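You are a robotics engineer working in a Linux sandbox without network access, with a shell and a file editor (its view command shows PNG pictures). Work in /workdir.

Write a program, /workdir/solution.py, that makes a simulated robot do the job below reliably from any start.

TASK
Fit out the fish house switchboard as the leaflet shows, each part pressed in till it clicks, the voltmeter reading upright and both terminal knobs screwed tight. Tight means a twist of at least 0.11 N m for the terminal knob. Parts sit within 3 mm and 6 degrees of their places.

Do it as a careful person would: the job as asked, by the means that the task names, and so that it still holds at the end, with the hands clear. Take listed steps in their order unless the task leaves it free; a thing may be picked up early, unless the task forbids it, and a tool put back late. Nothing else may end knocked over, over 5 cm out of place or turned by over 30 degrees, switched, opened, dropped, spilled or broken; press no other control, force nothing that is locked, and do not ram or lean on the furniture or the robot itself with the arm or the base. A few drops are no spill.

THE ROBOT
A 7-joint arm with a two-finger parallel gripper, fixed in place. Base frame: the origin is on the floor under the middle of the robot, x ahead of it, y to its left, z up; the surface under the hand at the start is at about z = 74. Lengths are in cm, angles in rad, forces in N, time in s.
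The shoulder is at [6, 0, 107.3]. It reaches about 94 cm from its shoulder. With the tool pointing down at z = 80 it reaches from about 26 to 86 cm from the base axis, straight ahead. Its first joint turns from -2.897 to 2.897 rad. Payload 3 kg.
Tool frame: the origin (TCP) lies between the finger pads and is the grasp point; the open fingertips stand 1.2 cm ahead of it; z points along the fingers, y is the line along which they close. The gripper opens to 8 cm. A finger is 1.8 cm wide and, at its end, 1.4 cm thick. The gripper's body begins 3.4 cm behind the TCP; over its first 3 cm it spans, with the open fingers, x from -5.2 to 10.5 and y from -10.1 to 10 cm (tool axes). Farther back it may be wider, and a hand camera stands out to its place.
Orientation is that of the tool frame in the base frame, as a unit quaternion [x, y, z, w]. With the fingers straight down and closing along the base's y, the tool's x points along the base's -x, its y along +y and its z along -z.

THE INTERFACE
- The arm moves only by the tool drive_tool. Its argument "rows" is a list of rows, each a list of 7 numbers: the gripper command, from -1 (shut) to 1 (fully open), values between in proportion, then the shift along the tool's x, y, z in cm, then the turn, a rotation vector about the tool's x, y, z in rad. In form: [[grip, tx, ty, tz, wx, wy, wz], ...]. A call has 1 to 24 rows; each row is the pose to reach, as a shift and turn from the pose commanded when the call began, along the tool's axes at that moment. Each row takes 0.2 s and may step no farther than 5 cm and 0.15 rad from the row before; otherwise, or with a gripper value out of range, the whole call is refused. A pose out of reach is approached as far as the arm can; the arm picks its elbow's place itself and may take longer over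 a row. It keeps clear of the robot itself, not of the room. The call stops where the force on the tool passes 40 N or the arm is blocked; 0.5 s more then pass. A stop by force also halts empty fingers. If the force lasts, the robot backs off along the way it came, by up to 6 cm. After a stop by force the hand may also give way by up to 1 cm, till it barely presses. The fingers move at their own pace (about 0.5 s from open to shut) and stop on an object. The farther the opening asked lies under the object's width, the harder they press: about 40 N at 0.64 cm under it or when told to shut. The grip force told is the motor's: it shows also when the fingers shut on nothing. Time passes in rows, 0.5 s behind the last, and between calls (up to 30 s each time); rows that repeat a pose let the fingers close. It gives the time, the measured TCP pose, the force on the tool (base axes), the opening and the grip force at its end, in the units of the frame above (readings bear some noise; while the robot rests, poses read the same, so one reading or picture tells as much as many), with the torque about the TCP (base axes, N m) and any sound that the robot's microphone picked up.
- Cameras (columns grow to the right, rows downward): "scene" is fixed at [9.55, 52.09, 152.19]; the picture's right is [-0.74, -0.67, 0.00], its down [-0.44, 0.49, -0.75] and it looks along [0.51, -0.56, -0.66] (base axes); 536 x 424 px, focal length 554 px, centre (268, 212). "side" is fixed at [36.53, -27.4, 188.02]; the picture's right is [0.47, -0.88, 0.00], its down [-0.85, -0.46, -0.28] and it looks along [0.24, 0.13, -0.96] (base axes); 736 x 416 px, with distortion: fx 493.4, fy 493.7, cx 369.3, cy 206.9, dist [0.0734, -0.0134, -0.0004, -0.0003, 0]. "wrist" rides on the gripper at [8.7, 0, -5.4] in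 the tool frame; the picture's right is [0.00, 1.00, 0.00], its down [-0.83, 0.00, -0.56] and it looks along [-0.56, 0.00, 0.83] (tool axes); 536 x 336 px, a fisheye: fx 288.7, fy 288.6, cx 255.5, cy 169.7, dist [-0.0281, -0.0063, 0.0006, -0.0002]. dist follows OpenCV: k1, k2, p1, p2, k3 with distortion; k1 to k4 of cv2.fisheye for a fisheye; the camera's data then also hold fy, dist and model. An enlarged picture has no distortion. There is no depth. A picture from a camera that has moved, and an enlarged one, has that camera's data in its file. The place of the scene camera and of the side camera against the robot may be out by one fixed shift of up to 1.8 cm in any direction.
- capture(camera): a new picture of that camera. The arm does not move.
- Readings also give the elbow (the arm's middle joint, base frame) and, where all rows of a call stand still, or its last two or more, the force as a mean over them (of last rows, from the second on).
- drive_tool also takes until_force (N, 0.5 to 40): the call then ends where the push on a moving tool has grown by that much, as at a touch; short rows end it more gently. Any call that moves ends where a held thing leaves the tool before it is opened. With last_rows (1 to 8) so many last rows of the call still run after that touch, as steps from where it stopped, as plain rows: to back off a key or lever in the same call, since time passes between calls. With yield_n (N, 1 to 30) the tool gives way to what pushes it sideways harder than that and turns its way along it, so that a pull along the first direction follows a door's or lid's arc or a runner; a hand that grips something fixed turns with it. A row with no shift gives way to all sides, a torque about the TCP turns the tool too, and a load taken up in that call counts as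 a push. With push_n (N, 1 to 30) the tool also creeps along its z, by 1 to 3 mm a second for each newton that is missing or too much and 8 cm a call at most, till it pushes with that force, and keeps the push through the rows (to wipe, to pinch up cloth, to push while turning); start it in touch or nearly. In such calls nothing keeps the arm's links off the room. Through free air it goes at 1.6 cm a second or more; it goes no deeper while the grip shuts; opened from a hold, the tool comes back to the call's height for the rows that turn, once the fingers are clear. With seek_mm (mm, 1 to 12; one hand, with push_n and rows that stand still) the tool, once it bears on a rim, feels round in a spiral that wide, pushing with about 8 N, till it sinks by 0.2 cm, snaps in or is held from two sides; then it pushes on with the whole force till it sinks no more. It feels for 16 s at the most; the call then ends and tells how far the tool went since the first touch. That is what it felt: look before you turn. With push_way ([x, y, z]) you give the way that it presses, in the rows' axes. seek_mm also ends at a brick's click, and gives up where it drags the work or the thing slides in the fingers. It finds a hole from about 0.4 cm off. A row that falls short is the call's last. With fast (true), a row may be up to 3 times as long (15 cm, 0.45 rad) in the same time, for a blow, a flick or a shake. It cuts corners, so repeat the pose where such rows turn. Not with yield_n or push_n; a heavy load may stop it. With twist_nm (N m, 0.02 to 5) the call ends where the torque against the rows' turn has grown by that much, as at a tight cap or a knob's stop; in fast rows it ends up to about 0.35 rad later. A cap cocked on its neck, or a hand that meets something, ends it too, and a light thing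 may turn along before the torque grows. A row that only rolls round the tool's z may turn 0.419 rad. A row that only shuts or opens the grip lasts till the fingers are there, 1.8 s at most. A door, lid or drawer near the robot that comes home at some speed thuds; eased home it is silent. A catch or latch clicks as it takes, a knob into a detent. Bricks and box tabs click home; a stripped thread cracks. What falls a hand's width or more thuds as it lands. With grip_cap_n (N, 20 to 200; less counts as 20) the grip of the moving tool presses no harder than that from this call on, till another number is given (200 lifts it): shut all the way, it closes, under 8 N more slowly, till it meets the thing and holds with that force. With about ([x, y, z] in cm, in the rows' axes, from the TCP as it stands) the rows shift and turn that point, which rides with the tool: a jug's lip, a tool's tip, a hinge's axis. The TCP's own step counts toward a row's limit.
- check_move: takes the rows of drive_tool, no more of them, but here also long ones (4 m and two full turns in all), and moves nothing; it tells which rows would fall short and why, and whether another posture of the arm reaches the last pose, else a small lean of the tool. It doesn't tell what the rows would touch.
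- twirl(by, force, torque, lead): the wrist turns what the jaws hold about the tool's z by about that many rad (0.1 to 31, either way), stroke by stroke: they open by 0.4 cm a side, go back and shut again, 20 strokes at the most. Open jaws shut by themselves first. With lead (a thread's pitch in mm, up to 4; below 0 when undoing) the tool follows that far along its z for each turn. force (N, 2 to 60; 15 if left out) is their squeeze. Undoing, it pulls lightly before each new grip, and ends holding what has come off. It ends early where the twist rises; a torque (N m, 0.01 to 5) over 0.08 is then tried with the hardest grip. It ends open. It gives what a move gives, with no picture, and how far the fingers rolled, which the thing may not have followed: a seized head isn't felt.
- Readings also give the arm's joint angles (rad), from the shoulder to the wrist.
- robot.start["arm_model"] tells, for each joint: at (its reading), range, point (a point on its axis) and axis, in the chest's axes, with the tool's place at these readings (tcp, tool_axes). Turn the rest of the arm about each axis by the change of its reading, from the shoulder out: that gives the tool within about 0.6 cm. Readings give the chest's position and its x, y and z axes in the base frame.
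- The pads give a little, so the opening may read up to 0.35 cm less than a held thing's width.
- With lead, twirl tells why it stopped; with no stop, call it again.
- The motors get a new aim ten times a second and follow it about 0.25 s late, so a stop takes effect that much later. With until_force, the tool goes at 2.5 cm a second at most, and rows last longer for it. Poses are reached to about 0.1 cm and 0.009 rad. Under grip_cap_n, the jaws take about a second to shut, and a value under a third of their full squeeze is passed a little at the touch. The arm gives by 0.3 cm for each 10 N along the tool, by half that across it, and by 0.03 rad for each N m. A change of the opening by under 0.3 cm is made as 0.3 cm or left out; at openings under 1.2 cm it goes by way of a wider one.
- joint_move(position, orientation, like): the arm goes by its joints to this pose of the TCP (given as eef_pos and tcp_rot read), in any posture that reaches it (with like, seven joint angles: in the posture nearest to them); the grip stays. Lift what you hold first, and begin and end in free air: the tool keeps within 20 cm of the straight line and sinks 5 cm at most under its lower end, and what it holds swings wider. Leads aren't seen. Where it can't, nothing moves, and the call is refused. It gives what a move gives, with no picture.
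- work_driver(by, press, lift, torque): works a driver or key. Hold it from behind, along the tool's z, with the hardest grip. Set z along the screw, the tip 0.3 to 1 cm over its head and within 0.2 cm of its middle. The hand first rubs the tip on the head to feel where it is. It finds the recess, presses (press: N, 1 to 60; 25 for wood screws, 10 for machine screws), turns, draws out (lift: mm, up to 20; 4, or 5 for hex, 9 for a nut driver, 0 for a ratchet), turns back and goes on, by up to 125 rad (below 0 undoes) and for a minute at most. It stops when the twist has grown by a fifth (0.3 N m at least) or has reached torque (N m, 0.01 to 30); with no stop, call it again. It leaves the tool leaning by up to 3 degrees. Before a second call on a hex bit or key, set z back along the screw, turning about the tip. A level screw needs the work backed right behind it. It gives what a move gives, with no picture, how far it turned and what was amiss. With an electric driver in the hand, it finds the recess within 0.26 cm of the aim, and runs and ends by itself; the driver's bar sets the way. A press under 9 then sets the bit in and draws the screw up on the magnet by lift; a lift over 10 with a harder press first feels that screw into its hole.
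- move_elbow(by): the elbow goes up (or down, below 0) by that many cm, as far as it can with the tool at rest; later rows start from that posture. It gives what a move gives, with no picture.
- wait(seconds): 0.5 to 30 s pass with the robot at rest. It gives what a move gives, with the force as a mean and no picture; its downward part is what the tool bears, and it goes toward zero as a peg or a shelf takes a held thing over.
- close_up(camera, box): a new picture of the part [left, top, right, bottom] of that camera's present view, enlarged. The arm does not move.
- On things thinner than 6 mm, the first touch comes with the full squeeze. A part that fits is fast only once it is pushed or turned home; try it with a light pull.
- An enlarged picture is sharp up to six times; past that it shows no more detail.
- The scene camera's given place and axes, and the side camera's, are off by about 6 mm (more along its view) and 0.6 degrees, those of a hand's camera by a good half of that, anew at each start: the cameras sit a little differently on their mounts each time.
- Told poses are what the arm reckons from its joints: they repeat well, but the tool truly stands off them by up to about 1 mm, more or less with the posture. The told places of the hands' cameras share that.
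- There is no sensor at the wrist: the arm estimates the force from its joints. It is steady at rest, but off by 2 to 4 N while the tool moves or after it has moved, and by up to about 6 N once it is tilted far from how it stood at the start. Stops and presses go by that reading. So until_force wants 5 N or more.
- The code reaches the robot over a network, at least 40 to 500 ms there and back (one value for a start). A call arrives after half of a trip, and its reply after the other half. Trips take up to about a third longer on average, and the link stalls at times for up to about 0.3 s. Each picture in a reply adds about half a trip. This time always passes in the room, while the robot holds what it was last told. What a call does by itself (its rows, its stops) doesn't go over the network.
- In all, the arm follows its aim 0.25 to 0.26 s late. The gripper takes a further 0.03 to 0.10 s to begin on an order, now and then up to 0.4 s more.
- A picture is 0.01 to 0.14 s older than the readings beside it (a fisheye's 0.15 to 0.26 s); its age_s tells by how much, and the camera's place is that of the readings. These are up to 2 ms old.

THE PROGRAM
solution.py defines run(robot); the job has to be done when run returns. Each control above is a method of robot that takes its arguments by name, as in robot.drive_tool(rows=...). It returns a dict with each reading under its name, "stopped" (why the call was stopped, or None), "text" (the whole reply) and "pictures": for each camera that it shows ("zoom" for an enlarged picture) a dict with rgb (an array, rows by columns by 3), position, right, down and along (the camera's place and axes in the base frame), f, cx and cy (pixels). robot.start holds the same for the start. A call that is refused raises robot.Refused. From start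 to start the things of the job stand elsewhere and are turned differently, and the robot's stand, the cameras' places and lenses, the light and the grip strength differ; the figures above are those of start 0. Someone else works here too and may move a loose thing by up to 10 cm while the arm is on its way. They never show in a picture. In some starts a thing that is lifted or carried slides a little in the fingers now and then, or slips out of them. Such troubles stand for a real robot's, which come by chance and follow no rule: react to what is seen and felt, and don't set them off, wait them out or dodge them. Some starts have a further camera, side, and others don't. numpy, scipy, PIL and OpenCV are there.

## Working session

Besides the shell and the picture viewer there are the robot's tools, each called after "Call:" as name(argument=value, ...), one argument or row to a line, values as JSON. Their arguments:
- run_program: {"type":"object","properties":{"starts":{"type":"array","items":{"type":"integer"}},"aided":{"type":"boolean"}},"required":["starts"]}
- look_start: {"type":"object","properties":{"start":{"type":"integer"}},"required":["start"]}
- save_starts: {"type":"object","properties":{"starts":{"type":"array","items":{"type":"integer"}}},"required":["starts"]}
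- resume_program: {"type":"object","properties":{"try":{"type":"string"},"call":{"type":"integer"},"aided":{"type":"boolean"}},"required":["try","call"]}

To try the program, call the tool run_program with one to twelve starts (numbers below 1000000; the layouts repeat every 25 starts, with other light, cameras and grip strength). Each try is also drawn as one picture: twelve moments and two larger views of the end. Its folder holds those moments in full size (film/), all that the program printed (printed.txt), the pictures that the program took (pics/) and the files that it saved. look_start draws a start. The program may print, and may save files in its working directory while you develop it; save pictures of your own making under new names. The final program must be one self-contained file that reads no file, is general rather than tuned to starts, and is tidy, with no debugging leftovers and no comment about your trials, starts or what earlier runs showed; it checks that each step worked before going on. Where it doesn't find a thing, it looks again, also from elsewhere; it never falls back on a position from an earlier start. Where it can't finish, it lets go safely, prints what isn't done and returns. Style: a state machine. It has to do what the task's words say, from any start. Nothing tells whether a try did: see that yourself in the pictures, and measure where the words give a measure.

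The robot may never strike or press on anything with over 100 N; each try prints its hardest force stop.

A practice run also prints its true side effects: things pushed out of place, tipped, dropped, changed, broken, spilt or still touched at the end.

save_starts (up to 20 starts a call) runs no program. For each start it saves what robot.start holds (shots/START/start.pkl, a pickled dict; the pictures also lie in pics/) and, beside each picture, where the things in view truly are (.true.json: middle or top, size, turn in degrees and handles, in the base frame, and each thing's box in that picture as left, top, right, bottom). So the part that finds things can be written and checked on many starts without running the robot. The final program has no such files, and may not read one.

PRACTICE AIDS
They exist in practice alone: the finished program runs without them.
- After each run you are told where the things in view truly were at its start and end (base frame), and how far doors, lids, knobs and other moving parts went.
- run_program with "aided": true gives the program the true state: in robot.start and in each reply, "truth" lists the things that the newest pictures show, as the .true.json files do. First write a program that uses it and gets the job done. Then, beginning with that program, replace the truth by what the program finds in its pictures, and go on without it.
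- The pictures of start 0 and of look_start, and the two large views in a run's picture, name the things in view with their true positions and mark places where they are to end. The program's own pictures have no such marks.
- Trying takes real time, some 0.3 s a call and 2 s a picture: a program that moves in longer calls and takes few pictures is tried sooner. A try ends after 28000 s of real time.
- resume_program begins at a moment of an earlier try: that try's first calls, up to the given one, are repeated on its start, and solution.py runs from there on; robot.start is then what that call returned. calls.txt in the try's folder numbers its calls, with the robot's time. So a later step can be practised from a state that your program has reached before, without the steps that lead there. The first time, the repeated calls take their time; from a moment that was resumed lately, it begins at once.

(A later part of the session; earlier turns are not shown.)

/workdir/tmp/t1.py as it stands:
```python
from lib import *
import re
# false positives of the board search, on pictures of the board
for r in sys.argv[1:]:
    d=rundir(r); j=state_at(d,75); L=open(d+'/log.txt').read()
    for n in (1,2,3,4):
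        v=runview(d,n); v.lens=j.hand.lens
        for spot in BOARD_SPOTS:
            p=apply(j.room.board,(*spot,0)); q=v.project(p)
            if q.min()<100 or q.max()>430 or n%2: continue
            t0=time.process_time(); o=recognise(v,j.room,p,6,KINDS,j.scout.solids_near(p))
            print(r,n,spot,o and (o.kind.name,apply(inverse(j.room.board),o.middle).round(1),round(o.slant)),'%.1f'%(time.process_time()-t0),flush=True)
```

```bash
cd /workdir && cat src/g_finding.py
```

```text
# ---------------------------------------------------------------- finding things

SURE, LEANING = 0.72, [0.3, 0.3, 0.15, 0.3, 0.3, 0.2]


def find_board(view, bench):
    """The board's pose in a wide picture, or None."""
    middle = view.on_level(view.centre - (0, 0.1 * view.f), bench + BOARD_HEIGHT)[0]
    attitudes = [pose(middle[2] * Z) @ turn(Z, yaw) for yaw in range(0, 360, 6)]
    match = best_of(search(view, [solid for solid in BOARD if solid.radius > 1], attitudes, middle, 36, 0.6))
    board, fit = refine(BOARD, [view], match.pose, on_a_level(1, 5, 0.5), 1.0, spacing=0.3)
    return board if fit.support > 0.55 and fit.length > 100 else None


def calibrate(lens, room, views, reach, height_spread):
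    """Fits the camera's seating and the board's pose together, and tells how well they agree with the pictures."""
    seating, board = lens.seating, room.board
    fit = align(BOARD, views, lambda x, view: inverse(view.told @ seating @ nudge(x[:6])) @ about(board, (0, 0, 0), x[6:]),
                [0.6] * 3 + [0.012] * 3 + on_a_level(1, 3, height_spread), reach, spacing=0.25)
    lens.seating, room.board = seating @ nudge(fit.values[:6]), about(board, (0, 0, 0), fit.values[6:])
    return fit.support


def find_leaflet(view, room):
    """The leaflet's pose behind the board, or None."""
    attitudes = [pose(room.bench * Z) @ turn(Z, heading(room.board[:3, 0]) + yaw) for yaw in range(-24, 25, 3)]
    match = best_of(search(view, LEAFLET_FOOT, attitudes, room.on_bench(0, 20), 20, 0.6,
                           hidden_by=moved(BOARD, room.board)))
    leaflet, fit = refine(LEAFLET, [view], match.pose, on_a_level(1, 3), 1.0, spacing=0.4)
    return leaflet if fit.support > 0.5 and fit.length > 25 else None


def find_rack(view, room):
    """The likeliest pose of the rack, which is told from the bench only by its slits, of which one may be hidden."""
    step, middle = 0.15, view.on_level(view.centre, room.bench + RACK_HEIGHT)[0]
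    rgb, shown = view.flatten(middle, 30, step, room.fixtures())
    timber = cv2.blur(tones_of(rgb)[..., 0] * shown, (21, 21)) > 0.75
    slits = cv2.morphologyEx(np.log(rgb.sum(2) + 30), cv2.MORPH_BLACKHAT, np.ones((5, 5), np.uint8))
    slits = cv2.dilate(slits, np.ones((3, 3), np.uint8)) * timber
    best = Match(0.08, 0, None)
    for yaw in range(0, 180, 2):
        marks = apply(turn(Z, yaw), [(x + dx, y, 0) for x, y in RACK_SLOTS for dx in (-0.5, 0, 0.5)])
        shown = np.array([np.roll(slits, -np.round(mark[1::-1] / step).astype(int), (0, 1)) for mark in marks])
        scores = np.partition(shown.reshape(len(RACK_SLOTS), 3, *slits.shape).min(1), 1, axis=0)[:2].mean(0)
        _, score, _, where = cv2.minMaxLoc(cv2.blur(scores, (3, 3)))
        if score > best.score:
            best = Match(score, 0, pose(middle + (*(np.array(where) - len(scores) // 2) * step, 0)) @ turn(Z, yaw))
    return best.pose


def foreign_pixels(view, room):
    """Which pixels look at the bench from near enough, and which of those show something else."""
    pixels = np.indices(view.shape)[::-1].reshape(2, -1).T
    spots = view.on_level(pixels, room.bench)
    near = np.linalg.norm(spots - view.eye, axis=1) < min(55, 2.2 * (view.eye[2] - room.bench))
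    within = (np.abs(apply(inverse(room.board), spots)[:, :2]) < BENCH_HALF).all(1)
    looked = (near & within).reshape(view.shape) & view.open_pixels(s for s in room.fixtures() if s.paint != "timber")
    looked = ndimage.binary_erosion(looked, iterations=3)
    return looked, looked & ndimage.binary_opening(tones_of(view.colours())[..., 0] < 0.5, np.ones((3, 3)))


def blobs(view, mask, level):
    """The middle and the radius of each patch of the mask that is large enough for a part."""
    labels, count = ndimage.label(ndimage.binary_closing(mask, iterations=2))
    found = []
    for label in range(1, count + 1):
        spots = view.on_level(np.argwhere(labels == label)[:, ::-1], level)
        middle = spots.mean(0)
        if len(spots) * (np.linalg.norm(middle - view.eye) / view.f) ** 2 > 0.4:
            found.append((middle, np.linalg.norm(spots - middle, axis=1).max()))
    return found


def in_plain_view(view, middle, radius):
    """Whether a patch is seen steeply enough, with room round it that neither the hand nor the frame cuts off."""
    ring = view.project(middle + (radius + 0.6) * np.array([X, Y, -X, -Y, 0 * X])).astype(int)
    return (angle_between(view.eye - middle, Z) < 46 and ring.min() >= 0 and ring.max() < min(view.shape)
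            and ring[-1, 1] > view.centre[1] - 0.7 * view.f and view.open_pixels()[ring[:, 1], ring[:, 0]].all())


def marks_of(kind):
    """Points spread over the dark prints on a part's face."""
    marks = []
    for solid in kind.solids:
        if solid.paint in ("ink", "red print"):
            a, b, c, d = solid.points[4:]
            marks += [a + along * (d - a) + across * (b - a + along * (c - d - b + a))
                      for along in np.linspace(0.1, 0.9, 5) for across in (0.25, 0.5, 0.75)]
    return np.array(marks)


def turned_to_marks(view, kind, guess):
    """A round part's pose, turned about its axis till its prints lie on the darkest spots."""
    marks = marks_of(kind)
    if not kind.is_round or not len(marks) or angle_between(guess[:3, 2], view.eye - guess[:3, 3]) > 70:
        return guess
    turns = [guess @ turn(Z, yaw) for yaw in range(0, kind.repeat, 2)]
    where = view.project(np.array([apply(turned, marks) for turned in turns])).astype(np.float32)
    return turns[np.log(cv2.remap(view.colours(1.5)[..., 1], where, None, cv2.INTER_LINEAR) + 8).sum(1).argmin()]


def settle(view, kind, guess, spread, reach, others):
    """A part's pose near a guess, and the share of its outline that is found there."""
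    for stage in (reach, 0.1):
        guess, fit = refine(kind.solids, [view], turned_to_marks(view, kind, guess), spread, stage,
                            middle=kind.middle, spacing=kind.radius / 20, blockers=lambda _: others)
    return guess, fit.support * min(1, fit.length / (2 * kind.radius))


def rough_matches(view, kind, middle, reach, level, others):
    """The best few matches of each way in which a kind of part can rest on a level near a point."""
    for rest in kind.rests:
        standing = abs(rest[2, 2]) > 0.9
        attitudes = [pose(level * Z) @ turn(Z, yaw) @ rest for yaw in range(0, (kind.repeat or 1) if standing else 360, 10)]
        centre = view.on_level(view.project(middle), level + 1.3 * apply(rest, kind.middle)[2])[0]
        matches = search(view, kind.solids, attitudes, centre, max(reach, 0.8 * kind.radius),
                         max(0.06, kind.radius / 25), hidden_by=others)
        scores = np.array([match.score for match in matches])
        peaks = np.flatnonzero((scores >= np.roll(scores, 1)) & (scores >= np.roll(scores, -1)))
        yield from (matches[i] for i in peaks[np.argsort(-scores[peaks])][:1 if standing and kind.is_round else 4])


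def best_guess(view, guesses, spread, reach, others):
    """The part that the best of some rough matches settles into, and the share of its outline that is found."""
    best, best_merit = (None, 0.0), 0.0
    for kind, match in sorted(guesses, key=lambda guess: -guess[1].score)[:14]:
        if match.score > max(0.2, best_merit):
            found, support = settle(view, kind, match.pose, spread, reach, others)
            if support > 0.55 and match.score * support ** 2 > best_merit:
                best, best_merit = (Part(kind, found), support), match.score * support ** 2
    return best


def recognise(view, room, middle, reach, kinds, others):
    """The part that best explains what shows near a point, or None. It may lean on one of the other solids."""
    guesses = []
    for level in room.levels_at(view, middle):
        higher = [solid for solid in others if solid.points[:, 2].max() > level + 0.7]
        areas = view.flat_tones(middle, reach + 1, 0.1, higher).sum((0, 1)) * 0.1 ** 2
        guesses += [(kind, match) for kind in kinds if areas[TONES.index(kind.colour)] > 0.25
                    for match in rough_matches(view, kind, middle, reach, level, higher)
                    if match.share > 0.4 and room.bears(Part(kind, match.pose))]
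    part, support = best_guess(view, guesses, on_a_level(0.3, 10), 0.25, others)
    if support < SURE and others:
        leaning_part, better = best_guess(view, guesses, LEANING, 0.4, others)
        if better > SURE + 0.08 and Blocks(others).gaps_to(Blocks(leaning_part.hull), np.eye(4)[None])[0] < 0.2:
            return leaning_part
    return part if support >= SURE or not room.is_over_board(middle) else None


def centred(held, kind, width):
    """A part's pose in the tool's frame, once the jaws have pushed it to their middle and squared it up."""
    if width is None:
        return held
    across = Y if kind.is_round else max((side * held[:3, axis] for axis in (0, 1) for side in (1, -1)), key=Y.__matmul__)
    middle = apply(held, kind.middle)
    squared = pose(middle) @ nudge(np.r_[0, 0, 0, np.cross(across, Y)]) @ pose(-middle) @ held
    return pose(-middle[1] * Y) @ squared


def seen_in_hand(view, kind, expected):
    """The pose of the part that the jaws hold, in the tool's frame, and the share of its outline that is found.

    Where it doesn't show as expected, it is also looked for as if it had slid down between the pads.
    """
    to_camera, down = inverse(view.camera) @ view.tool, -view.tool[2, :3] * (1, 0, 1)
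    spread = [0.15, 0.05, 0.3, 0.01, 0.06, 0.1 if kind.is_round else 0.01]
    best, best_support = expected, 0.0
    for slide in np.arange(0, LONGEST_SLIDE, 0.35):
        held = pose(slide * down) @ expected
        for reach in (0.3, 0.1):
            fit = align(kind.solids, [view], lambda values, _: to_camera @ about(held, kind.middle, values), spread,
                        reach, spacing=kind.radius / 25)
            held = about(held, kind.middle, fit.values)
        if fit.support > best_support + 0.08:
            best, best_support = held, fit.support
        if best_support > 0.8:
            break
    return best, best_support
```

```bash
cd /workdir && cat src/h_planner.py src/f_room.py
```

```text
# ---------------------------------------------------------------- planning

PAD = np.array(list(itertools.product(np.linspace(-PAD_HALF, PAD_HALF, 19), np.linspace(-PAD_HALF, TIP, 22))))
LOOSE_TILTS, FITTING_TILTS = (0, 8, 15, 22, 30, 44, 48, 52, -12, -24), (0, 8, 16, -8, 24)
THIN, JAW_PLAY, RELEASE = 0.45, 1.3, 0.85


@dataclass
class Grasp:
    """A tool pose for taking a part at some spot. Its width is None where the jaws meet the part askew."""
    tool: np.ndarray
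    spot: np.ndarray
    width: float
    opening: float
    cost: float


@dataclass
class Transfer:
    """One journey of a part, onto the "board", the "rack" or the "bench", and how many will follow it."""
    part: Part
    grasp: Grasp
    goal: np.ndarray
    onto: str
    cost: float
    to_follow: int

    @property
    def held(self):
        """The part's pose in the tool's frame."""
        return inverse(self.grasp.tool) @ self.part.pose


def pinch(spot, across, up, tilt, rise, clearance):
    """The tool pose whose pads cover a spot that lies so high over a floor, with their corners clear of that floor."""
    ahead = np.cross(up, across)
    sine, cosine = np.sin(np.radians(tilt)), np.cos(np.radians(tilt))
    heights = PAD @ (sine, -cosine)
    lift = max(clearance - heights.min(), rise - heights.mean())
    covering = PAD[heights + lift < max(2 * rise, clearance + THIN)]
    place = spot + (lift - rise) * up - (covering @ (cosine, sine)).mean() * ahead
    return pose(place, np.c_[ahead, across, -up]) @ turn(Y, tilt)


def fitting_grasps(part, tilt):
    """Grasps from above that leave free all that goes into the board."""
    return [Grasp(part.pose @ pinch(grip.height * Z, side * grip.axis, Z, tilt, grip.height, grip.height - 0.35),
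                  apply(part.pose, grip.height * Z), grip.width, min(grip.width + JAW_PLAY, FULL_OPENING), 0)
            for grip in part.kind.grips if grip.firm for side in (1, -1)]


def loose_grasps(part, yaws=()):
    """Grasps with level jaws: at the part's grips and, askew, across its middle along the given headings."""
    corners, floor = apply(part.pose, part.kind.points), part.floor
    lines = [(part.pose[:3, :3] @ grip.axis, apply(part.pose, grip.height * Z), grip.width) for grip in part.kind.grips]
    lines = [(unit(across * (1, 1, 0)), spot, width) for across, spot, width in lines if abs(across[2]) < 0.14]
    lines += [(turn(Z, yaw)[:3, 0], part.middle, None) for yaw in yaws]
    grasps = []
    for (across, spot, width), side, tilt in itertools.product(lines, (1, -1), LOOSE_TILTS):
        rise = spot[2] - floor
        span = 2 * np.abs((corners - spot) @ across).max()
        tool = pinch(spot, side * across, Z, tilt, rise, 0 if rise < THIN else 0.2)
        cost = abs(tilt) / 25 + (0 if width else 4 + 3 * span / part.kind.radius)
        if span < FULL_OPENING - 0.5:
            grasps.append(Grasp(tool, spot, width, min(span + JAW_PLAY, FULL_OPENING), cost))
    return grasps


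def scant_grasps(part, grasps):
    """The grasps with less play in the jaws, and shifted every way in which the pads' rims still catch the part."""
    floor, top = part.floor, apply(part.pose, part.kind.points)[:, 2].max()
    can_rise = top - floor > 1.4 and not (part.kind.is_round and 25 < part.slant < 155)
    heights = np.arange(floor + 0.025, top, 0.05)
    scant = []
    for grasp, rise in itertools.product(grasps, (0, 1) if can_rise else (0,)):
        lifted = raised(grasp.tool, rise * (top - 0.8 - FINGER_BLOCKS.lowest(grasp.tool[None])[0]))
        ahead, line = np.cross(Z, lifted[:3, 1]), grasp.spot * (1, 1, 0) + np.outer(heights, Z)
        for shift in np.arange(-1.25, 1.3, 0.25):
            on_pad = (line - lifted[:3, 3] - shift * ahead) @ lifted[:3, :3]
            covered = 0.05 * ((np.abs(on_pad[:, 0]) < PAD_HALF - 0.1) & (np.abs(on_pad[:, 2]) < TIP - 0.05)).sum()
            if covered >= min(0.5, 0.45 * (top - floor)):
                scant.append(Grasp(pose(shift * ahead) @ lifted, grasp.spot, None if rise else grasp.width,
                                   grasp.opening - JAW_PLAY / 2, grasp.cost + 4 * abs(shift) + rise))
    return scant


class Planner:
    """Works out a part's next journey.

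    An upright part is fitted. One that lies is first stood up, a fuse in the rack, and one on its head is
    first laid down. A part that can't be taken in the way that this needs is first shifted to a better spot.
    """

    def __init__(self, pilot):
        self.pilot, self.room = pilot, pilot.room
        self.failed, self.taken = [], []

    def next_journey(self, parts, seat):
        """The journey that brings one of the parts nearest to the seat, or None."""
        plans = [plan for plan in (self.plan(part, seat) for part in parts) if plan]
        if plans:
            return min(plans, key=lambda plan: 20 * plan.to_follow + plan.cost)
        shifts = (self.shifting(part, self.room.obstacles([part])) for part in parts)
        return self.clearing(parts, seat) or next(filter(None, shifts), None)

    def plan(self, part, seat, without=()):
        world = self.room.obstacles([part, *without])
        if part.slant < 25:
            onward = self.fittings(part, seat, world)
        else:
            grasps = loose_grasps(part)
            onward = self.turnings(part, grasps, world) or self.turnings(part, scant_grasps(part, grasps), world)
        if not onward:
            return None
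        best = self.best_grasps(part, [transfer.grasp for transfer in onward], world, [t.cost for t in onward])
        if best:
            return onward[best[0]]
        return None if self.room.is_in_slot(part) else self.shifting(part, world, onward)

    def clearing(self, parts, seat):
        """A journey that takes another part out of the way of one of these."""
        for part in parts:
            spots = [part.middle] + [self.room.rack[:3, 3]] * (part.kind.family == "fuse")
            others = sorted((other for other in self.room.loose if other is not part),
                            key=lambda other: np.linalg.norm(np.subtract(spots, other.middle), axis=1).min())[:6]
            for count in range(1, len(others) + 1):
                wanted = self.plan(part, seat, others[:count])
                if wanted:
                    poses = (wanted.grasp.tool, wanted.goal @ inverse(wanted.held))
                    kept = [solid for tool in poses for solid in moved(HAND_BODY + fingers(wanted.grasp.opening), tool)]
                    kept = Blocks(kept)
                    for other in sorted(others[:count], key=lambda other: kept.gaps_to(Blocks(other.kind.hull), other.pose[None])):
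                        transfer = self.shifting(other, self.room.obstacles([other]), kept_free=kept)
                        if transfer:
                            return transfer
        return None

    def reachable(self, tools, gaps, costs, world, wanted=1):
        """The indices of the cheapest few poses that have room for the hand and that the arm gets to from above."""
        order = np.argsort(costs + 2 * np.maximum(1.2 - gaps, 0))
        order, found = order[((gaps > 0.15) & self.pilot.arm.within_span(tools))[order]], []
        for batch in np.array_split(order, len(order) // 80 + 1) if len(order) else []:
            both = np.concatenate([tools[batch], self.pilot.hover(tools[batch])])
            found += list(batch[self.pilot.arm_fits(both, world).reshape(2, -1).all(0)])
            if len(found) >= wanted:
                break
        return found[:wanted]

    def best_grasps(self, part, grasps, world, costs, wanted=1, spare=0.15):
        tools, openings = np.array([grasp.tool for grasp in grasps]), [grasp.opening for grasp in grasps]
        itself = Blocks(part.solids)
        around = np.where(np.less(openings, FULL_OPENING), itself.gaps_to(BODY_BLOCKS, tools),
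                          self.pilot.hand_gaps(tools, openings, itself)) > 0.15
        lift = pose(0.45 * Z * (part.floor > self.room.bench + 0.5))
        gaps = around * (self.pilot.hand_gaps(lift @ tools, openings, world) + 0.05 - spare)
        costs = np.array(costs) + self.pilot.efforts(tools)
        for tool in self.failed:
            costs += 6 * (np.abs(tools - tool)[:, :3] < (0.3, 0.3, 0.3, 1.5)).all((1, 2))
        return self.reachable(tools, gaps, costs, world, wanted)

    def fittings(self, part, seat, world):
        """All grasps with which the upright part could be put on its seat, as straight from above as can be."""
        kind = part.kind
        goals = np.array([seat @ turn(Z, yaw) for yaw in range(0, 360, kind.repeat or 45)])
        for tilt in FITTING_TILTS[:1] if kind.family == "knob" else FITTING_TILTS:
            options = []
            for grasp in fitting_grasps(part, tilt):
                tools = goals @ inverse(part.pose) @ grasp.tool
                gaps = self.pilot.hand_gaps(pose(0.3 * Z) @ tools, grasp.width + RELEASE, world)
                costs = self.pilot.efforts(tools, grasp.tool) + np.maximum(0.8 - gaps, 0)
                options += [Transfer(part, grasp, goals[i], "board", costs[i], 0)
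                            for i in self.reachable(tools, gaps, costs, world)]
            if options:
                return options
        return []

    def turnings(self, part, grasps, world):
        """Those of the grasps with which the part could be stood up or, from its head, laid down."""
        kind, options = part.kind, []
        slants = [0] if part.slant < 135 else np.multiply((1, -1), angle_between(kind.rests[1][:3, 2], Z))
        for grasp, slant in itertools.product(grasps, slants):
            across, axis = grasp.tool[:3, 1], part.pose[:3, 2]
            swing = turn(across, slant - np.degrees(np.arctan2(np.cross(Z, axis) @ across, axis[2])))
            attitude = kind.settled(swing @ pose(axes=part.pose[:3, :3]))
            tool = attitude @ inverse(part.pose) @ grasp.tool
            if kind.family == "fuse" and slant == 0:
                goals, onto, drop = self.rack_goals(part), "rack", RACK_HEIGHT - kind.depth
            else:
                goals, onto, drop = None, "bench", 0
            if FINGER_BLOCKS.lowest(tool[None])[0] + drop > -0.05 and BODY_BLOCKS.lowest(tool[None])[0] + drop > 0:
                goals = self.bench_goals(kind, attitude, world) if goals is None else goals
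                options.append(self.placing(part, grasp, goals, onto, world, 0.6 if onto == "rack" else 0))
        return [option for option in options if option]

    def shifting(self, part, world, onward=(), kept_free=None):
        """A journey over the bench, to a spot where one of the onward journeys can begin."""
        goals = self.bench_goals(part.kind, part.kind.settled(pose(axes=part.pose[:3, :3])), world)
        if kept_free:
            goals = goals[kept_free.gaps_to(Blocks(part.kind.hull), goals) > 2]
        if onward:
            good = set()
            for transfer in sorted(onward, key=lambda transfer: transfer.cost)[::len(onward) // 4 + 1]:
                tools = goals @ inverse(transfer.held)
                gaps = np.minimum(world.gaps_to(BODY_BLOCKS, tools), world.gaps_to(FINGER_BLOCKS, tools) - 1) - 1.3
                good.update(self.reachable(tools, gaps, self.detours(part, goals), world, 60))
            goals = goals[sorted(good)]
        grasps = loose_grasps(part, heading(self.room.board[:3, 0]) + np.arange(0, 180, 10))
        for scant in (False, True) if len(goals) else ():
            grasps = scant_grasps(part, grasps) if scant else grasps
            for i in self.best_grasps(part, grasps, world, [grasp.cost for grasp in grasps], 8, 0 if scant else 0.15):
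                transfer = self.placing(part, grasps[i], goals, "bench", world)
                if transfer:
                    transfer.to_follow = 1 + scant + max([0] + [other.to_follow for other in onward])
                    return transfer
        return None

    def putting_back(self, transfer, held):
        """The journey to a free spot of the bench for a part in the jaws, turned as it was taken."""
        part, world = transfer.part, self.room.obstacles()
        attitude = pose(axes=transfer.grasp.tool[:3, :3] @ held[:3, :3])
        part = Part(part.kind, pose(self.pilot.hand.aim[:3, 3]) @ attitude)
        grasp = Grasp(part.pose @ inverse(held), part.middle, transfer.grasp.width, transfer.grasp.opening, 0)
        return self.placing(part, grasp, self.bench_goals(part.kind, part.kind.settled(attitude), world), "bench", world, 0.4)

    def rack_goals(self, part):
        goals = [self.room.rack @ pose((*slot, 0)) @ turn(Z, yaw) for slot in RACK_SLOTS for yaw in (0, 180)]
        return np.reshape([goal for goal in goals if all(np.linalg.norm(other.middle - goal[:3, 3]) > 3
                                                         for other in self.room.loose if other is not part)], (-1, 4, 4))

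    def bench_goals(self, kind, attitude, world):
        """Poses in free spots of the bench, at a handy distance from the arm and away from the bench's edge."""
        spots = poses_from([self.room.on_bench(x, y) for x in range(-52, 53, 4) for y in range(-33, 12, 4)], np.eye(3))
        distances = np.linalg.norm(spots[:, :2, 3] - self.pilot.arm.shoulder[:2], axis=1)
        free = (distances > 43) & (distances < 72) & (world.gaps(spots[:, None], [kind.radius] * 3) > 2)
        for place in self.taken:
            free &= np.linalg.norm(spots[:, :3, 3] - place, axis=1) > 14
        spots = spots[free]
        return (spots[:, None] @ np.array([turn(Z, yaw) @ attitude for yaw in range(0, 360, 30)])).reshape(-1, 4, 4)

    def detours(self, part, goals):
        places = goals[:, :3, 3]
        return (np.linalg.norm(places - part.middle, axis=1) + np.linalg.norm(places - self.room.board[:3, 3], axis=1)) / 20

    def placing(self, part, grasp, goals, onto, world, short=0.0):
        """The journey to the best of the goals, or None. The hand may stop short of them by some height."""
        if not len(goals):
            return None
        tools = pose(short * Z) @ goals @ inverse(part.pose) @ grasp.tool
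        gaps = self.pilot.hand_gaps(tools, grasp.opening, world) - 0.1
        costs = self.pilot.efforts(tools, grasp.tool) + self.detours(part, goals)
        for i in self.reachable(tools, gaps, costs, world):
            return Transfer(part, grasp, goals[i], onto, costs[i] + 2 * max(1.2 - gaps[i], 0), 1 + (part.slant > 135))
        return None
# ---------------------------------------------------------------- the room

@dataclass(eq=False)
class Part:
    kind: Kind
    pose: np.ndarray

    @property
    def middle(self):
        return apply(self.pose, self.kind.middle)

    @property
    def slant(self):
        return angle_between(self.pose[:3, 2], Z)

    @property
    def floor(self):
        return apply(self.pose, self.kind.points)[:, 2].min()

    @property
    def hull(self):
        return moved(self.kind.hull, self.pose)

    @property
    def solids(self):
        return moved(self.kind.solids, self.pose)


@dataclass
class Room:
    """What is known of the bench and of all that is on it."""
    board: np.ndarray
    leaflet: np.ndarray = None
    rack: np.ndarray = None
    loose: list = field(default_factory=list)
    fitted: list = field(default_factory=list)

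    @property
    def bench(self):
        return self.board[2, 3] - BOARD_HEIGHT

    def on_bench(self, x, y, height=0.0):
        return apply(self.board, (x, y, height - BOARD_HEIGHT))

    def is_over_board(self, point):
        x, y, z = apply(inverse(self.board), point)
        return abs(x) < BOARD_SIZE[0] / 2 and abs(y) < BOARD_SIZE[1] / 2 and z > -0.5

    def is_in_slot(self, part):
        slots = [] if self.rack is None else apply(self.rack, [(*slot, 0) for slot in RACK_SLOTS])
        return (part.kind.family == "fuse" and part.slant < 25
                and any(np.linalg.norm(slot - part.pose[:3, 3]) < 0.5 for slot in slots))

    def bears(self, part):
        """Whether the part would rest on what is under it."""
        drop = cast(self.fixtures(), part.middle + 50 * Z, -Z[None])[1][0] - 50
        under = max(self.bench, part.middle[2] - drop)
        return abs(part.floor - under) < 0.4 or self.is_in_slot(part)

    def levels_at(self, view, point):
        """The heights on which a thing may rest that shows at this point."""
        if self.is_over_board(point):
            return [self.board[2, 3]]
        rack_top = self.bench + RACK_HEIGHT
        over = view.on_level(view.project(point), rack_top)
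        near_rack = self.rack is not None and (np.abs(apply(inverse(self.rack), over)) < np.add(RACK_SIZE, 3)[[0, 1, 1]] / 2).all()
        return [self.bench] + [rack_top, rack_top - FUSES["red"].depth] * bool(near_rack)

    def fixtures(self):
        """All that stays where it is. Till the leaflet is found, it is taken to stand right behind the board."""
        guesses = [self.board @ pose((x, 12, -BOARD_HEIGHT)) for x in (-12, 12)]
        solids = moved(BOARD, self.board)
        for leaflet in guesses if self.leaflet is None else [self.leaflet]:
            solids += moved(LEAFLET + EASEL, leaflet)
        solids += [] if self.rack is None else moved(RACK, self.rack)
        return solids + [solid for part in self.fitted for solid in part.hull]

    def obstacles(self, without=()):
        loose = [solid for part in self.loose if part not in without for solid in part.hull]
        return Blocks(self.fixtures() + moved(WALLS, self.board) + loose)

    def holes(self):
        """The air over the half of the board that has holes in it, into which a small part could fall."""
        return Blocks([box((COLUMNS[1], 0), (17, 18), 0, 40, "any").moved(self.board)])


# ---------------------------------------------------------------- ways through the room

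BODY_BLOCKS, FINGER_BLOCKS = Blocks(HAND_BODY, 0.1), Blocks(fingers(0))
ROLL_SPARE, OVER_PARTS = 0.3, 5.2
LIFTS, BULGES = (0, 2, 4, 7, 11, 16, 23), (0, 6, -6, 12, -12, 20, -20, 30, -30)


class Pilot:
    """Finds poses and paths in which the arm keeps clear of the room."""

    def __init__(self, hand, room):
        self.hand, self.arm, self.room = hand, hand.arm, room

    def hand_gaps(self, tools, openings, world):
        boxes = np.tile(FINGER_BLOCKS.poses, (len(tools), 1, 1, 1))
        boxes[:, :, 1, 3] += np.sign(boxes[:, :, 1, 3]) * np.reshape(openings, (-1, 1)) / 2
        return np.min([world.gaps(tools[:, None] @ boxes, FINGER_BLOCKS.halves), world.gaps_to(BODY_BLOCKS, tools),
                       BODY_BLOCKS.lowest(tools) - self.room.bench], 0)

    def links_clear(self, joints, world):
        links, halves = self.arm.links(joints)
        lowest = links[:, 0, 2, 3] - np.abs(links[:, 0, 2, :3]) @ halves[0]
        return (world.gaps(links, halves) > 0.8) & (lowest > self.room.bench + 0.5)

    def arm_fits(self, tools, world):
        """Whether the arm reaches each pose, with some play left in its wrist and its links clear of the room."""
        joints, reached = self.arm.solve(tools)
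        reached &= (joints[:, 6] > self.arm.low[6] + ROLL_SPARE) & (joints[:, 6] < self.arm.high[6] - ROLL_SPARE)
        reached &= (joints[:, 5] > WRIST_BEND + 0.04) & (np.abs(joints[:, 4]) < WRIST_SWIVEL - 0.1)
        return reached & self.links_clear(joints, world)

    def hover(self, tools, load=None):
        """The poses right over these in which the hand and its load pass over any loose part."""
        lowest = np.min([blocks.lowest(tools) for blocks in (FINGER_BLOCKS, BODY_BLOCKS, load) if blocks], 0)
        return poses_from(tools[:, :3, 3] + np.outer(np.maximum(self.room.bench + OVER_PARTS - lowest, 2.5), Z),
                          tools[:, :3, :3])

    def ways_to(self, goal):
        """Lists of stops, each a pose with its joint angles, the shortest list first.

        The first stop lies right over the hand and the last right over the goal. One more may bow the way to a side.
        """
        arm, start = self.arm, self.hand.aim
        tops = min(start[2, 3], goal[2, 3]) + np.array(LIFTS)
        ups, overs = (np.array([raised(end, max(0, top - end[2, 3])) for top in tops]) for end in (start, goal))
        (firsts, _), (lasts, reached) = arm.solve(ups, self.hand.joints), arm.solve(overs)
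        means, aside = (firsts + lasts) / 2, unit(np.cross(Z, (goal - start)[:3, 3]))
        ways = [(LIFTS[i], [(ups[i], firsts[i]), (overs[i], lasts[i])]) for i in np.flatnonzero(reached)]
        halfway = (ups[:, :3, 3] + overs[:, :3, 3]) / 2
        middles = np.concatenate([poses_from(halfway + bulge * aside, arm.forward(means)[0][:, :3, :3]) for bulge in BULGES])
        between, passed = arm.solve(middles, np.tile(means, (len(BULGES), 1)))
        for k in np.flatnonzero(passed & np.tile(reached, len(BULGES))):
            bulge, i = BULGES[k // len(LIFTS)], k % len(LIFTS)
            ways.append((LIFTS[i] + 5 + 0.3 * abs(bulge),
                         [(ups[i], firsts[i]), (middles[k], between[k]), (overs[i], lasts[i])]))
        return [stops for _, stops in sorted(ways, key=lambda way: way[0])]

    def keeps_near_line(self, stops):
        """Whether each swing stays as near to the straight line as the robot asks for."""
        for (start, first), (end, last) in zip(stops, stops[1:]):
            places = self.arm.forward(np.linspace(first, last, 9))[0][:, :3, 3]
            if (np.linalg.norm(places - np.linspace(start[:3, 3], end[:3, 3], 9), axis=1).max() > 16
                    or places[:, 2].min() < min(start[2, 3], end[2, 3]) - 4):
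                return False
        return True

    def route(self, goal, world, load=None, shunned=None):
        """The stops on a short clear way to the goal, or None. The load also keeps out of the shunned blocks."""
        ways, opening = self.ways_to(goal), max(self.hand.opening, self.hand.asked)
        for margin in (1.2, 0.4):
            for stops in ways:
                joints = self.arm.sweep([angles for _, angles in stops])
                tools = self.arm.forward(joints)[0]
                lowest = min(blocks.lowest(tools).min() for blocks in (FINGER_BLOCKS, BODY_BLOCKS, load) if blocks)
                if lowest < self.room.bench + OVER_PARTS - 0.7:
                    continue
                gaps = self.hand_gaps(tools, opening, world)
                if load:
                    gaps = np.minimum(gaps, world.gaps_to(load, tools))
                if load and shunned and margin > 1:
                    gaps = np.minimum(gaps, shunned.gaps_to(load, tools) + margin)
                if gaps.min() >= margin and self.links_clear(joints, world).all() and self.keeps_near_line(stops):
                    return stops
        return None

    def efforts(self, tools, start=None):
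        """How much of a journey it is to each pose, roughly in seconds."""
        start = self.hand.aim if start is None else start
        return (np.abs(self.arm.roll_for(tools) - self.arm.roll_for(start[None])) * 1.5
                + np.arccos(np.clip(tools[:, :3, 2] @ start[:3, 2], -1, 1))
                + np.linalg.norm(tools[:, :3, 3] - start[:3, 3], axis=1) / 22)

    def viewpoints(self, target, distance, facing=None, tilts=(0, 24, 45)):
        """Poses from which the camera looks down on a point, the handiest first."""
        tools, costs = [], []
        for side, tilt in itertools.product(range(0, 360, 30), tilts):
            tool = leaning((0, 0, 0), side + heading(target - self.arm.shoulder), tilt)
            camera = tool @ CAMERA_MOUNT @ turn(X, 10)
            eye = target - distance * camera[:3, 2]
            blocked = cast(self.room.fixtures(), eye, camera[None, :3, 2])[1][0] < distance - 2
            tools.append(pose(eye - camera[:3, 3]) @ tool)
            costs.append(abs(tilt - 24) / 15 + 20 * blocked + (0 if facing is None else abs(wrapped(side - facing)) / 3))
        tools, world = np.array(tools), self.room.obstacles()
        good = (self.hand_gaps(tools, FULL_OPENING, world) > 2) & self.arm_fits(tools, world)
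        order = np.argsort(costs + self.efforts(tools))
        return list(tools[order[good[order]]])
```

```bash
cd /workdir/tmp && (ulimit -v 2000000; OMP_NUM_THREADS=1 timeout 200 python t1.py 2>&1 | tail -30 | cut -c1-220); cat ../src/c_vision.py
```

```text
/workdir/runs/029_start12/pics/393_zoom.png {'position': [80.85, 30.35, 82.02], 'right': [0.4132, -0.9106, -0.0014], 'down': [-0.4768, -0.2177, 0.8516], 'along': [-0.7759, -0.3512, -0.5242], 'f': 1227.0, 'cx': 251.5, 'cy
rss 87.108
Traceback (most recent call last):
  File "/workdir/tmp/t1.py", line 11, in <module>
    p=j.scout.look_again(j.transfer.part); print(p and p.middle,time.time()-t,'rss',resource.getrusage(0).ru_maxrss/1e3)
  File "/workdir/src/i_scout.py", line 118, in look_again
    return self.identify(view, part.middle, 1.5, self.wanted())
           ~~~~~~~~~~~~~^^^^^^^^^^^^^^^^^^^^^^^^^^^^^^^^^^^^^^^
  File "/workdir/src/i_scout.py", line 105, in identify
    part = recognise(view, self.room, middle, max(reach, 1.5), kinds, self.solids_near(middle))
  File "/workdir/src/g_finding.py", line 141, in recognise
    for match in rough_matches(view, kind, middle, reach, level, higher)
                 ~~~~~~~~~~~~~^^^^^^^^^^^^^^^^^^^^^^^^^^^^^^^^^^^^^^^^^^
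  File "/workdir/src/g_finding.py", line 116, in rough_matches
    matches = search(view, kind.solids, attitudes, centre, max(reach, 0.8 * kind.radius),
  File "/workdir/src/c_vision.py", line 186, in search
    rgb, shown = view.flatten(middle, (size + slide + 0.5) * step, step, hidden_by)
                 ~~~~~~~~~~~~^^^^^^^^^^^^^^^^^^^^^^^^^^^^^^^^^^^^^^^^^^^^^^^^^^^^^^
  File "/workdir/src/c_vision.py", line 141, in flatten
    points = middle + np.stack([*np.meshgrid(offsets, offsets), np.zeros((len(offsets),) * 2)], -1)
                                                                ~~~~~~~~^^^^^^^^^^^^^^^^^^^^^
numpy._core._exceptions._ArrayMemoryError: Unable to allocate 764. MiB for an array with shape (10009, 10009) and data type float64
# ---------------------------------------------------------------- colours

WOOD = np.array([170.0, 128.0, 84.0])

# Clusters of colour, once the bench is balanced to WOOD: the middle and the spread of
# log(red / green), log(green / blue) and log(green).
CLUSTERS = [
    ("wood", (0.27, 0.39, 4.85), (0.04, 0.05, 0.28)),
    ("wood", (0.32, 0.44, 4.45), (0.05, 0.06, 0.25)),
    ("red", (1.25, 0.30, 3.90), (0.28, 0.16, 0.40)),
    ("orange", (0.60, 1.25, 4.65), (0.09, 0.42, 0.45)),
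    ("yellow", (0.26, 1.45, 5.00), (0.07, 0.38, 0.35)),
    ("green", (-0.65, 0.72, 4.75), (0.32, 0.20, 0.50)),
    ("blue", (-0.40, -0.44, 4.55), (0.20, 0.15, 0.45)),
    ("dark", (0.10, 0.07, 3.80), (0.08, 0.08, 0.40)),
    ("dark", (0.23, 0.26, 3.60), (0.08, 0.11, 0.35)),
    ("pale", (0.07, 0.08, 5.05), (0.06, 0.07, 0.38)),
    ("pale", (0.16, 0.21, 4.95), (0.05, 0.06, 0.32)),
]
TONES = list(dict.fromkeys(name for name, _, _ in CLUSTERS))

# How well each tone speaks for a paint, from -1 (also for all that are left out) to 1.
SHOWS = {
    "red": {"red": 1, "dark": -0.3, "orange": -0.3},
    "orange": {"orange": 1, "red": 0, "wood": -0.6},
    "yellow": {"yellow": 1, "wood": -0.6},
    "green": {"green": 1, "dark": -0.2},
    "blue": {"blue": 1, "dark": -0.3},
    "dark": {"dark": 1, "pale": -0.2, "wood": -0.7},
    "ink": {"dark": 1, "pale": -0.5, "wood": -0.2},
    "slit": {"dark": 1, "wood": 0},
    "recess": {"dark": 1, "pale": 0, "blue": 0},
    "grey": {"pale": 1, "dark": 0.5},
    "white": {"pale": 1, "dark": -0.5, "wood": -0.6},
    "clear": {"pale": 1, "dark": 0, "wood": -0.6},
    "ivory": {"pale": 1, "wood": -0.15},
    "slate": {"blue": 1, "pale": 0, "dark": 0},
    "metal": {"pale": 1, "dark": 0.2, "wood": -0.1},
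    "chrome": {"pale": 0.3, "dark": 0.2, "wood": 0, "orange": -0.5},
    "brass": {"yellow": 1, "orange": 1, "wood": 0.3, "pale": 0},
    "timber": {"wood": 0},
    "bench": {tone: 0 for tone in TONES} | {"wood": 1, "pale": -1},
    "paper": {tone: 0.3 for tone in TONES} | {"pale": 1, "wood": -1},
    "any": {tone: 0 for tone in TONES},
}
SHOWS |= {colour + " print": {colour: 1, "pale": 0, "dark": 0, "wood": 0} for colour in ("red", "yellow", "blue")}
EVIDENCE = {paint: np.array([tones.get(tone, -1) for tone in TONES], np.float32) for paint, tones in SHOWS.items()}


def tones_of(rgb):
    """Each tone's share of every pixel."""
    logs = np.log(rgb + 8.0, dtype=np.float32)
    traits = np.stack([logs[..., 0] - logs[..., 1], logs[..., 1] - logs[..., 2], logs[..., 1]], -1)
    shares = np.zeros((*rgb.shape[:-1], len(TONES)), np.float32)
    for tone, middle, spread in CLUSTERS:
        off = (((traits - np.float32(middle)) / np.float32(spread)) ** 2).sum(-1)
        shares[..., TONES.index(tone)] += (1 + off / 12) ** -7.5 / np.prod(spread)
    return shares / (shares.sum(-1, keepdims=True) + 1e-30)


def bench_balance(rgb):
    """The gains that bring the bench in this picture to WOOD."""
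    pixels = rgb.reshape(-1, 3)[::7].astype(float) + 1
    warm = pixels[(pixels[:, 0] > 1.35 * pixels[:, 2]) & (pixels[:, 1] > 50)]
    return WOOD / np.median(warm if len(warm) > 100 else pixels, 0)


# ---------------------------------------------------------------- pictures

@dataclass
class Lens:
    """What is learnt about the wrist camera: how it truly sits on its mount, and its colour gains."""
    seating: np.ndarray = field(default_factory=lambda: np.eye(4))
    gains: np.ndarray = field(default_factory=lambda: np.ones(3))


class View:
    """An enlarged wrist picture with its camera."""

    def __init__(self, picture, lens, opening):
        self.raw, self.lens, self.opening = picture["rgb"], lens, opening
        self.f, self.centre = picture["f"], np.array([picture["cx"], picture["cy"]]) - 0.5
        axes = Rotation.from_matrix(np.c_[picture["right"], picture["down"], picture["along"]]).as_matrix()
        self.told = pose(picture["position"], axes)
        self.tool = self.told @ inverse(CAMERA_MOUNT)
        self.shape = self.raw.shape[:2]

    @property
    def camera(self):
        return self.told @ self.lens.seating

    @property
    def eye(self):
        return self.camera[:3, 3]

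    @cached_property
    def balanced(self):
        """The picture with the bench brought to WOOD. Overexposed red is told from the other two colours."""
        rgb = self.raw.astype(np.float32) * np.float32(self.lens.gains)
        likely = rgb[..., 1] * np.clip(rgb[..., 1] / (rgb[..., 2] + 1), 1, 1.45) ** 0.65
        rgb[..., 0] = np.maximum(rgb[..., 0], likely * (self.raw[..., 0] > 246))
        sample = rgb[::8, ::8]
        wood = tones_of(sample)[..., 0] > 0.8
        return rgb * np.float32(np.clip(WOOD[1] / np.median(sample[wood, 1]), 0.7, 1.4) if wood.mean() > 0.25 else 1)

    def colours(self, blur=0.7):
        return cv2.GaussianBlur(self.balanced, (0, 0), blur)

    def pixels_of(self, seen):
        """Pixels of points that are given in the camera's frame."""
        return seen[..., :2] / np.maximum(seen[..., 2:], 0.5) * self.f + self.centre

    def project(self, points):
        return self.pixels_of(apply(inverse(self.camera), points))

    def on_level(self, pixels, height):
        rays = np.c_[(np.atleast_2d(pixels) - self.centre) / self.f, np.ones(len(np.atleast_2d(pixels)))]
        rays = rays @ self.camera[:3, :3].T
        return self.eye + rays * ((height - self.eye[2]) / np.minimum(rays[:, 2], -1e-3))[:, None]

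    def hand(self, grown=0.1):
        return moved(fingers(self.opening, grown), self.tool)

    def shadow_of(self, solids):
        """The pixels that the solids cover."""
        mask = np.zeros(self.shape, np.uint8)
        for solid in solids:
            if not solid.is_print:
                fill(mask, self.project(solid.points), 1)
        return mask > 0

    def open_pixels(self, hidden_by=()):
        """The pixels that show neither the hand nor the given solids."""
        mask = ~self.shadow_of(self.hand(0.4) + list(hidden_by))
        mask[max(0, int(self.centre[1] + 0.68 * self.f)):] = False
        return mask

    def flatten(self, middle, half, step, hidden_by=()):
        """The colours as they lie on the level plane round a point (rows along y), and where they show."""
        offsets = (np.arange(2 * int(half / step) + 1) - int(half / step)) * step
        points = middle + np.stack([*np.meshgrid(offsets, offsets), np.zeros((len(offsets),) * 2)], -1)
        where = self.project(points).astype(np.float32)
        blur = max(0.5, 0.35 * step * self.f / np.linalg.norm(middle - self.eye))
        rgb = cv2.remap(self.colours(blur), where, None, cv2.INTER_LINEAR)
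        return rgb, cv2.remap(self.open_pixels(hidden_by).astype(np.uint8), where, None, cv2.INTER_NEAREST)

    def flat_tones(self, middle, half, step, hidden_by=()):
        rgb, shown = self.flatten(middle, half, step, hidden_by)
        return tones_of(rgb) * shown[..., None]


def fill(canvas, pixels, value):
    corners = cv2.convexHull(np.round(np.clip(pixels, -2e4, 2e4) * 8).astype(np.int32))
    cv2.fillConvexPoly(canvas, corners, value, shift=3)


def back_to_front(solids, eye):
    """The order in which to paint solids that are stacked along their frame's z."""
    order = sorted(range(len(solids)), key=lambda i: -abs(solids[i].middle[2] - eye[2]))
    return [i for i in order if not solids[i].is_print or solids[i].normals[-1] @ eye > solids[i].offsets[-1]]


# ---------------------------------------------------------------- rough search

@dataclass
class Match:
    score: float
    share: float
    pose: np.ndarray


def search(view, solids, attitudes, middle, reach, step, hidden_by=()):
    """Slides each attitude of a shape over the level plane round a point.

    An attitude is the shape's pose with that point's x and y taken as zero. Returns the best match
    of each, scored by the colours and edges that speak for it and by their share of the whole.
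    """
    corners = np.vstack([solid.points for solid in solids])
    starts = np.cumsum([0] + [len(solid.points) for solid in solids])
    under = pose((middle[0], middle[1], 0))
    flat = []
    for attitude in attitudes:
        rays = apply(under @ attitude, corners) - view.eye
        flat.append((view.eye + rays * ((middle[2] - view.eye[2]) / rays[:, 2:]) - middle)[:, :2] / step)
    size, slide = int(np.abs(flat).max()) + 2, int(reach / step)
    rgb, shown = view.flatten(middle, (size + slide + 0.5) * step, step, hidden_by)
    tones, root = tones_of(rgb) * shown[..., None], np.sqrt(rgb + 20)
    slopes = np.linalg.norm(np.concatenate(np.gradient(root, axis=(0, 1)), 2), axis=2) / root.mean(2)
    edges = 2 * (np.minimum(slopes / 0.05, 1) - 0.35) * cv2.erode(shown, np.ones((3, 3), np.uint8))
    paints = list(dict.fromkeys(solid.paint for solid in solids))
    evidence = [np.ascontiguousarray(tones @ EVIDENCE[paint]) for paint in paints]
    matches = []
    for attitude, pixels in zip(attitudes, flat):
        stencil = np.zeros((2 * size + 1,) * 2, np.uint8)
        for i in back_to_front(solids, apply(inverse(under @ attitude), view.eye)):
            fill(stencil, pixels[starts[i]:starts[i + 1]] + size, paints.index(solids[i].paint) + 1)
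        borders = cv2.morphologyEx(stencil, cv2.MORPH_GRADIENT, cv2.getStructuringElement(cv2.MORPH_CROSS, (3, 3))) > 0
        scores, whole = cv2.matchTemplate(edges, borders.astype(np.float32), cv2.TM_CCORR), borders.sum() + 1
        for k, paint in enumerate(paints):
            mask = (stencil == k + 1).astype(np.float32)
            scores += cv2.matchTemplate(evidence[k], mask, cv2.TM_CCORR)
            whole += mask.sum() * EVIDENCE[paint].max()
        _, best, _, where = cv2.minMaxLoc(scores)
        shift = (np.array(where) - len(scores) // 2) * step
        matches.append(Match(best * step ** 2, best / whole, pose((*shift, 0)) @ under @ attitude))
    return matches


def best_of(matches):
    return max(matches, key=lambda match: match.score)


# ---------------------------------------------------------------- fine fit to edges

def outline(solids, eye, spacing, blockers=()):
    """Points on the edges that show from the eye, with outward normals and the paint inside them."""
    points, normals, owners = [], [], []
    for k, solid in enumerate(solids):
        facing = solid.normals @ eye > solid.offsets
        edges = solid.edges
        edges = edges[:len(edges) * facing[-1]] if solid.is_print else edges[facing[edges[:, 2]] != facing[edges[:, 3]]]
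        first, run = solid.points[edges[:, 0]], solid.points[edges[:, 1]] - solid.points[edges[:, 0]]
        lengths = np.linalg.norm(run, axis=1)
        if lengths.sum() < spacing:
            continue
        marks = np.arange(spacing / 2, lengths.sum(), spacing)
        edge = np.searchsorted(np.cumsum(lengths), marks)
        left = np.cumsum(lengths)[edge] - marks
        keep = np.minimum(left, lengths[edge] - left) >= solid.fillet
        edge, left = edge[keep], left[keep]
        out = unit(np.cross(run[edge], first[edge] - eye))
        out *= np.sign(((first[edge] - solid.middle) * out).sum(1))[:, None]
        corner = sum(np.abs((out * solid.normals[edges[edge, side]]).sum(1)) for side in (2, 3)) - 1
        points.append(first[edge] + run[edge] * (1 - left / lengths[edge])[:, None])
        normals.append(np.c_[out, solid.fillet * corner])
        owners.append(np.full(len(edge), k))
    if not points:
        return np.zeros((0, 3)), np.zeros((0, 3)), np.zeros(0, str)
    points, normals, owners = np.vstack(points), np.vstack(normals), np.concatenate(owners)
    normals, rounding = normals[:, :3], normals[:, 3:]
    everything = list(solids) + list(blockers)
    paints = np.array([solid.paint for solid in solids] + ["any"] * len(blockers) + ["nothing"])
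    inside, _ = cast(everything, eye, unit(points - 0.015 * normals - eye))
    outside, behind = cast(everything, eye, unit(points + 0.04 * normals - eye))
    covered = (paints[outside] == "any") & (behind < np.linalg.norm(points - eye, axis=1) + 0.5)
    keep = (inside == owners) & (paints[outside] != paints[owners]) & (paints[owners] != "any") & ~covered
    return (points - normals * rounding)[keep], normals[keep], paints[owners[keep]]


def find_edges(colours, pixels, normals, paints, reach):
    """For each point, how far along its normal the likeliest edge lies, and how clear it is (0 to 1)."""
    steps = np.arange(-reach - 3, reach + 3.5)
    line = pixels[:, None] + steps[None, :, None] * normals[:, None]
    aside = normals[:, None, ::-1] * (-1.5, 1.5)
    profile = sum(cv2.remap(colours, (line + k * aside).astype(np.float32), None, cv2.INTER_LINEAR,
                            borderMode=cv2.BORDER_REPLICATE) for k in (-1, 0, 1)) / 3
    root = np.sqrt(profile + 20)
    slope = np.linalg.norm(root[:, 2:] - root[:, :-2], axis=2) / root[:, 1:-1].mean(2)
    fits = (tones_of(profile) * np.array([EVIDENCE[paint] for paint in paints])[:, None]).sum(2)
    drop = np.clip(fits[:, :-6] - fits[:, 6:], -0.2, 1)
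    before, here, after = slope[:, 1:-3], slope[:, 2:-2], slope[:, 3:-1]
    steps = steps[3:-3]
    merit = np.minimum(here, 0.5) * (0.3 + drop) * np.exp(-0.5 * (steps / reach) ** 2)
    merit *= (here >= before) & (here >= after)
    rows, k = np.arange(len(pixels)), merit.argmax(1)
    a, b, c = before[rows, k], here[rows, k], after[rows, k]
    offsets = steps[k] + np.clip(0.5 * (a - c) / np.minimum(a - 2 * b + c, -1e-6), -0.5, 0.5)
    return offsets, np.clip((b - 0.015) / 0.06, 0, 1) * (merit[rows, k] > 0)


@dataclass
class Fit:
    values: np.ndarray
    support: float
    length: float
    doubt: np.ndarray


def align(solids, views, place, spread, reach, spacing=0.1, blockers=lambda view: ()):
    """Lays a shape's edges on those of the pictures.

    place(values, view) gives the shape's pose in a view's camera; the values start at zero and are
    expected to stay within their spread. The fit tells what share of the outline found an edge, how
    long that outline is and how uncertain each value remains.
    """
    spread = np.asarray(spread, float)
    values = np.zeros(len(spread))
    pictures = [view.colours() for view in views]
    in_front = [moved(view.hand() + list(blockers(view)), inverse(view.camera)) for view in views]
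    support, length, doubt = 0.0, 0.0, spread
    for stage in np.geomspace(reach, 0.04, 3 + int(np.log2(reach / 0.04))):
        slopes, misses, weights, grains = [], [], [], []
        for view, colours, front in zip(views, pictures, in_front):
            seen = place(values, view)
            points, normals, paints = outline(solids, inverse(seen)[:3, 3], spacing, moved(front, inverse(seen)))
            ahead = apply(seen, points)
            pixels = view.pixels_of(ahead)
            shown = ((pixels > 3) & (pixels < np.array(view.shape[::-1]) - 4)).all(1) & (ahead[:, 2] > 2)
            shown &= ahead[:, 1] < 0.7 * ahead[:, 2]
            if shown.sum() < 3:
                continue
            points, normals, paints, pixels = points[shown], normals[shown], paints[shown], pixels[shown]
            normals = unit(view.pixels_of(apply(seen, points + 0.01 * normals)) - pixels)
            grain = np.median(ahead[shown, 2]) / view.f
            offsets, clearness = find_edges(colours, pixels, normals, paints, max(2, round(stage / grain)))
            shifts = [view.pixels_of(apply(place(values + 1e-5 * one, view), points)) - pixels
                      for one in np.eye(len(values))]
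            slopes.append((np.array(shifts) * normals).sum(2).T * grain / 1e-5)
            misses.append(offsets * grain)
            weights.append(clearness)
            grains.append(np.full(len(offsets), max(0.6 * grain, 0.012)))
        if not slopes:
            return Fit(values, 0.0, 0.0, spread)
        slopes, misses, weights, grains = (np.concatenate(part) for part in (slopes, misses, weights, grains))
        change = np.zeros(len(values))
        for _ in range(6):
            trust = weights * spacing / (2 * grains) ** 2
            trust = trust / (1 + ((misses - slopes @ change) / np.maximum(grains, stage / 3)) ** 2)
            normal = slopes.T @ (slopes * trust[:, None]) + np.diag(spread ** -2)
            change = np.linalg.solve(normal, slopes.T @ (trust * misses) - values / spread ** 2)
        values = values + change
        support = np.mean(weights * (np.abs(misses - slopes @ change) < 2.5 * grains))
        length, doubt = len(misses) * spacing, np.sqrt(np.diag(np.linalg.inv(normal)))
    return Fit(values, support, length, doubt)


def about(guess, middle, values):
    """The guess, shifted and turned about a point of it along the base's axes."""
    pivot = pose(apply(guess, middle))
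    return pivot @ nudge(values) @ inverse(pivot) @ guess


def refine(solids, views, guess, spread, reach, middle=(0, 0, 0), **options):
    """The pose near the guess that fits the pictures best, and the fit."""
    fit = align(solids, views, lambda values, view: inverse(view.camera) @ about(guess, middle, values),
                spread, reach, **options)
    return about(guess, middle, fit.values), fit


def on_a_level(shift, degrees, height=0.03):
    """The spread of a pose that is free only to slide and turn on what it rests on."""
    return [shift, shift, height, 0.002, 0.002, np.radians(degrees)]
```

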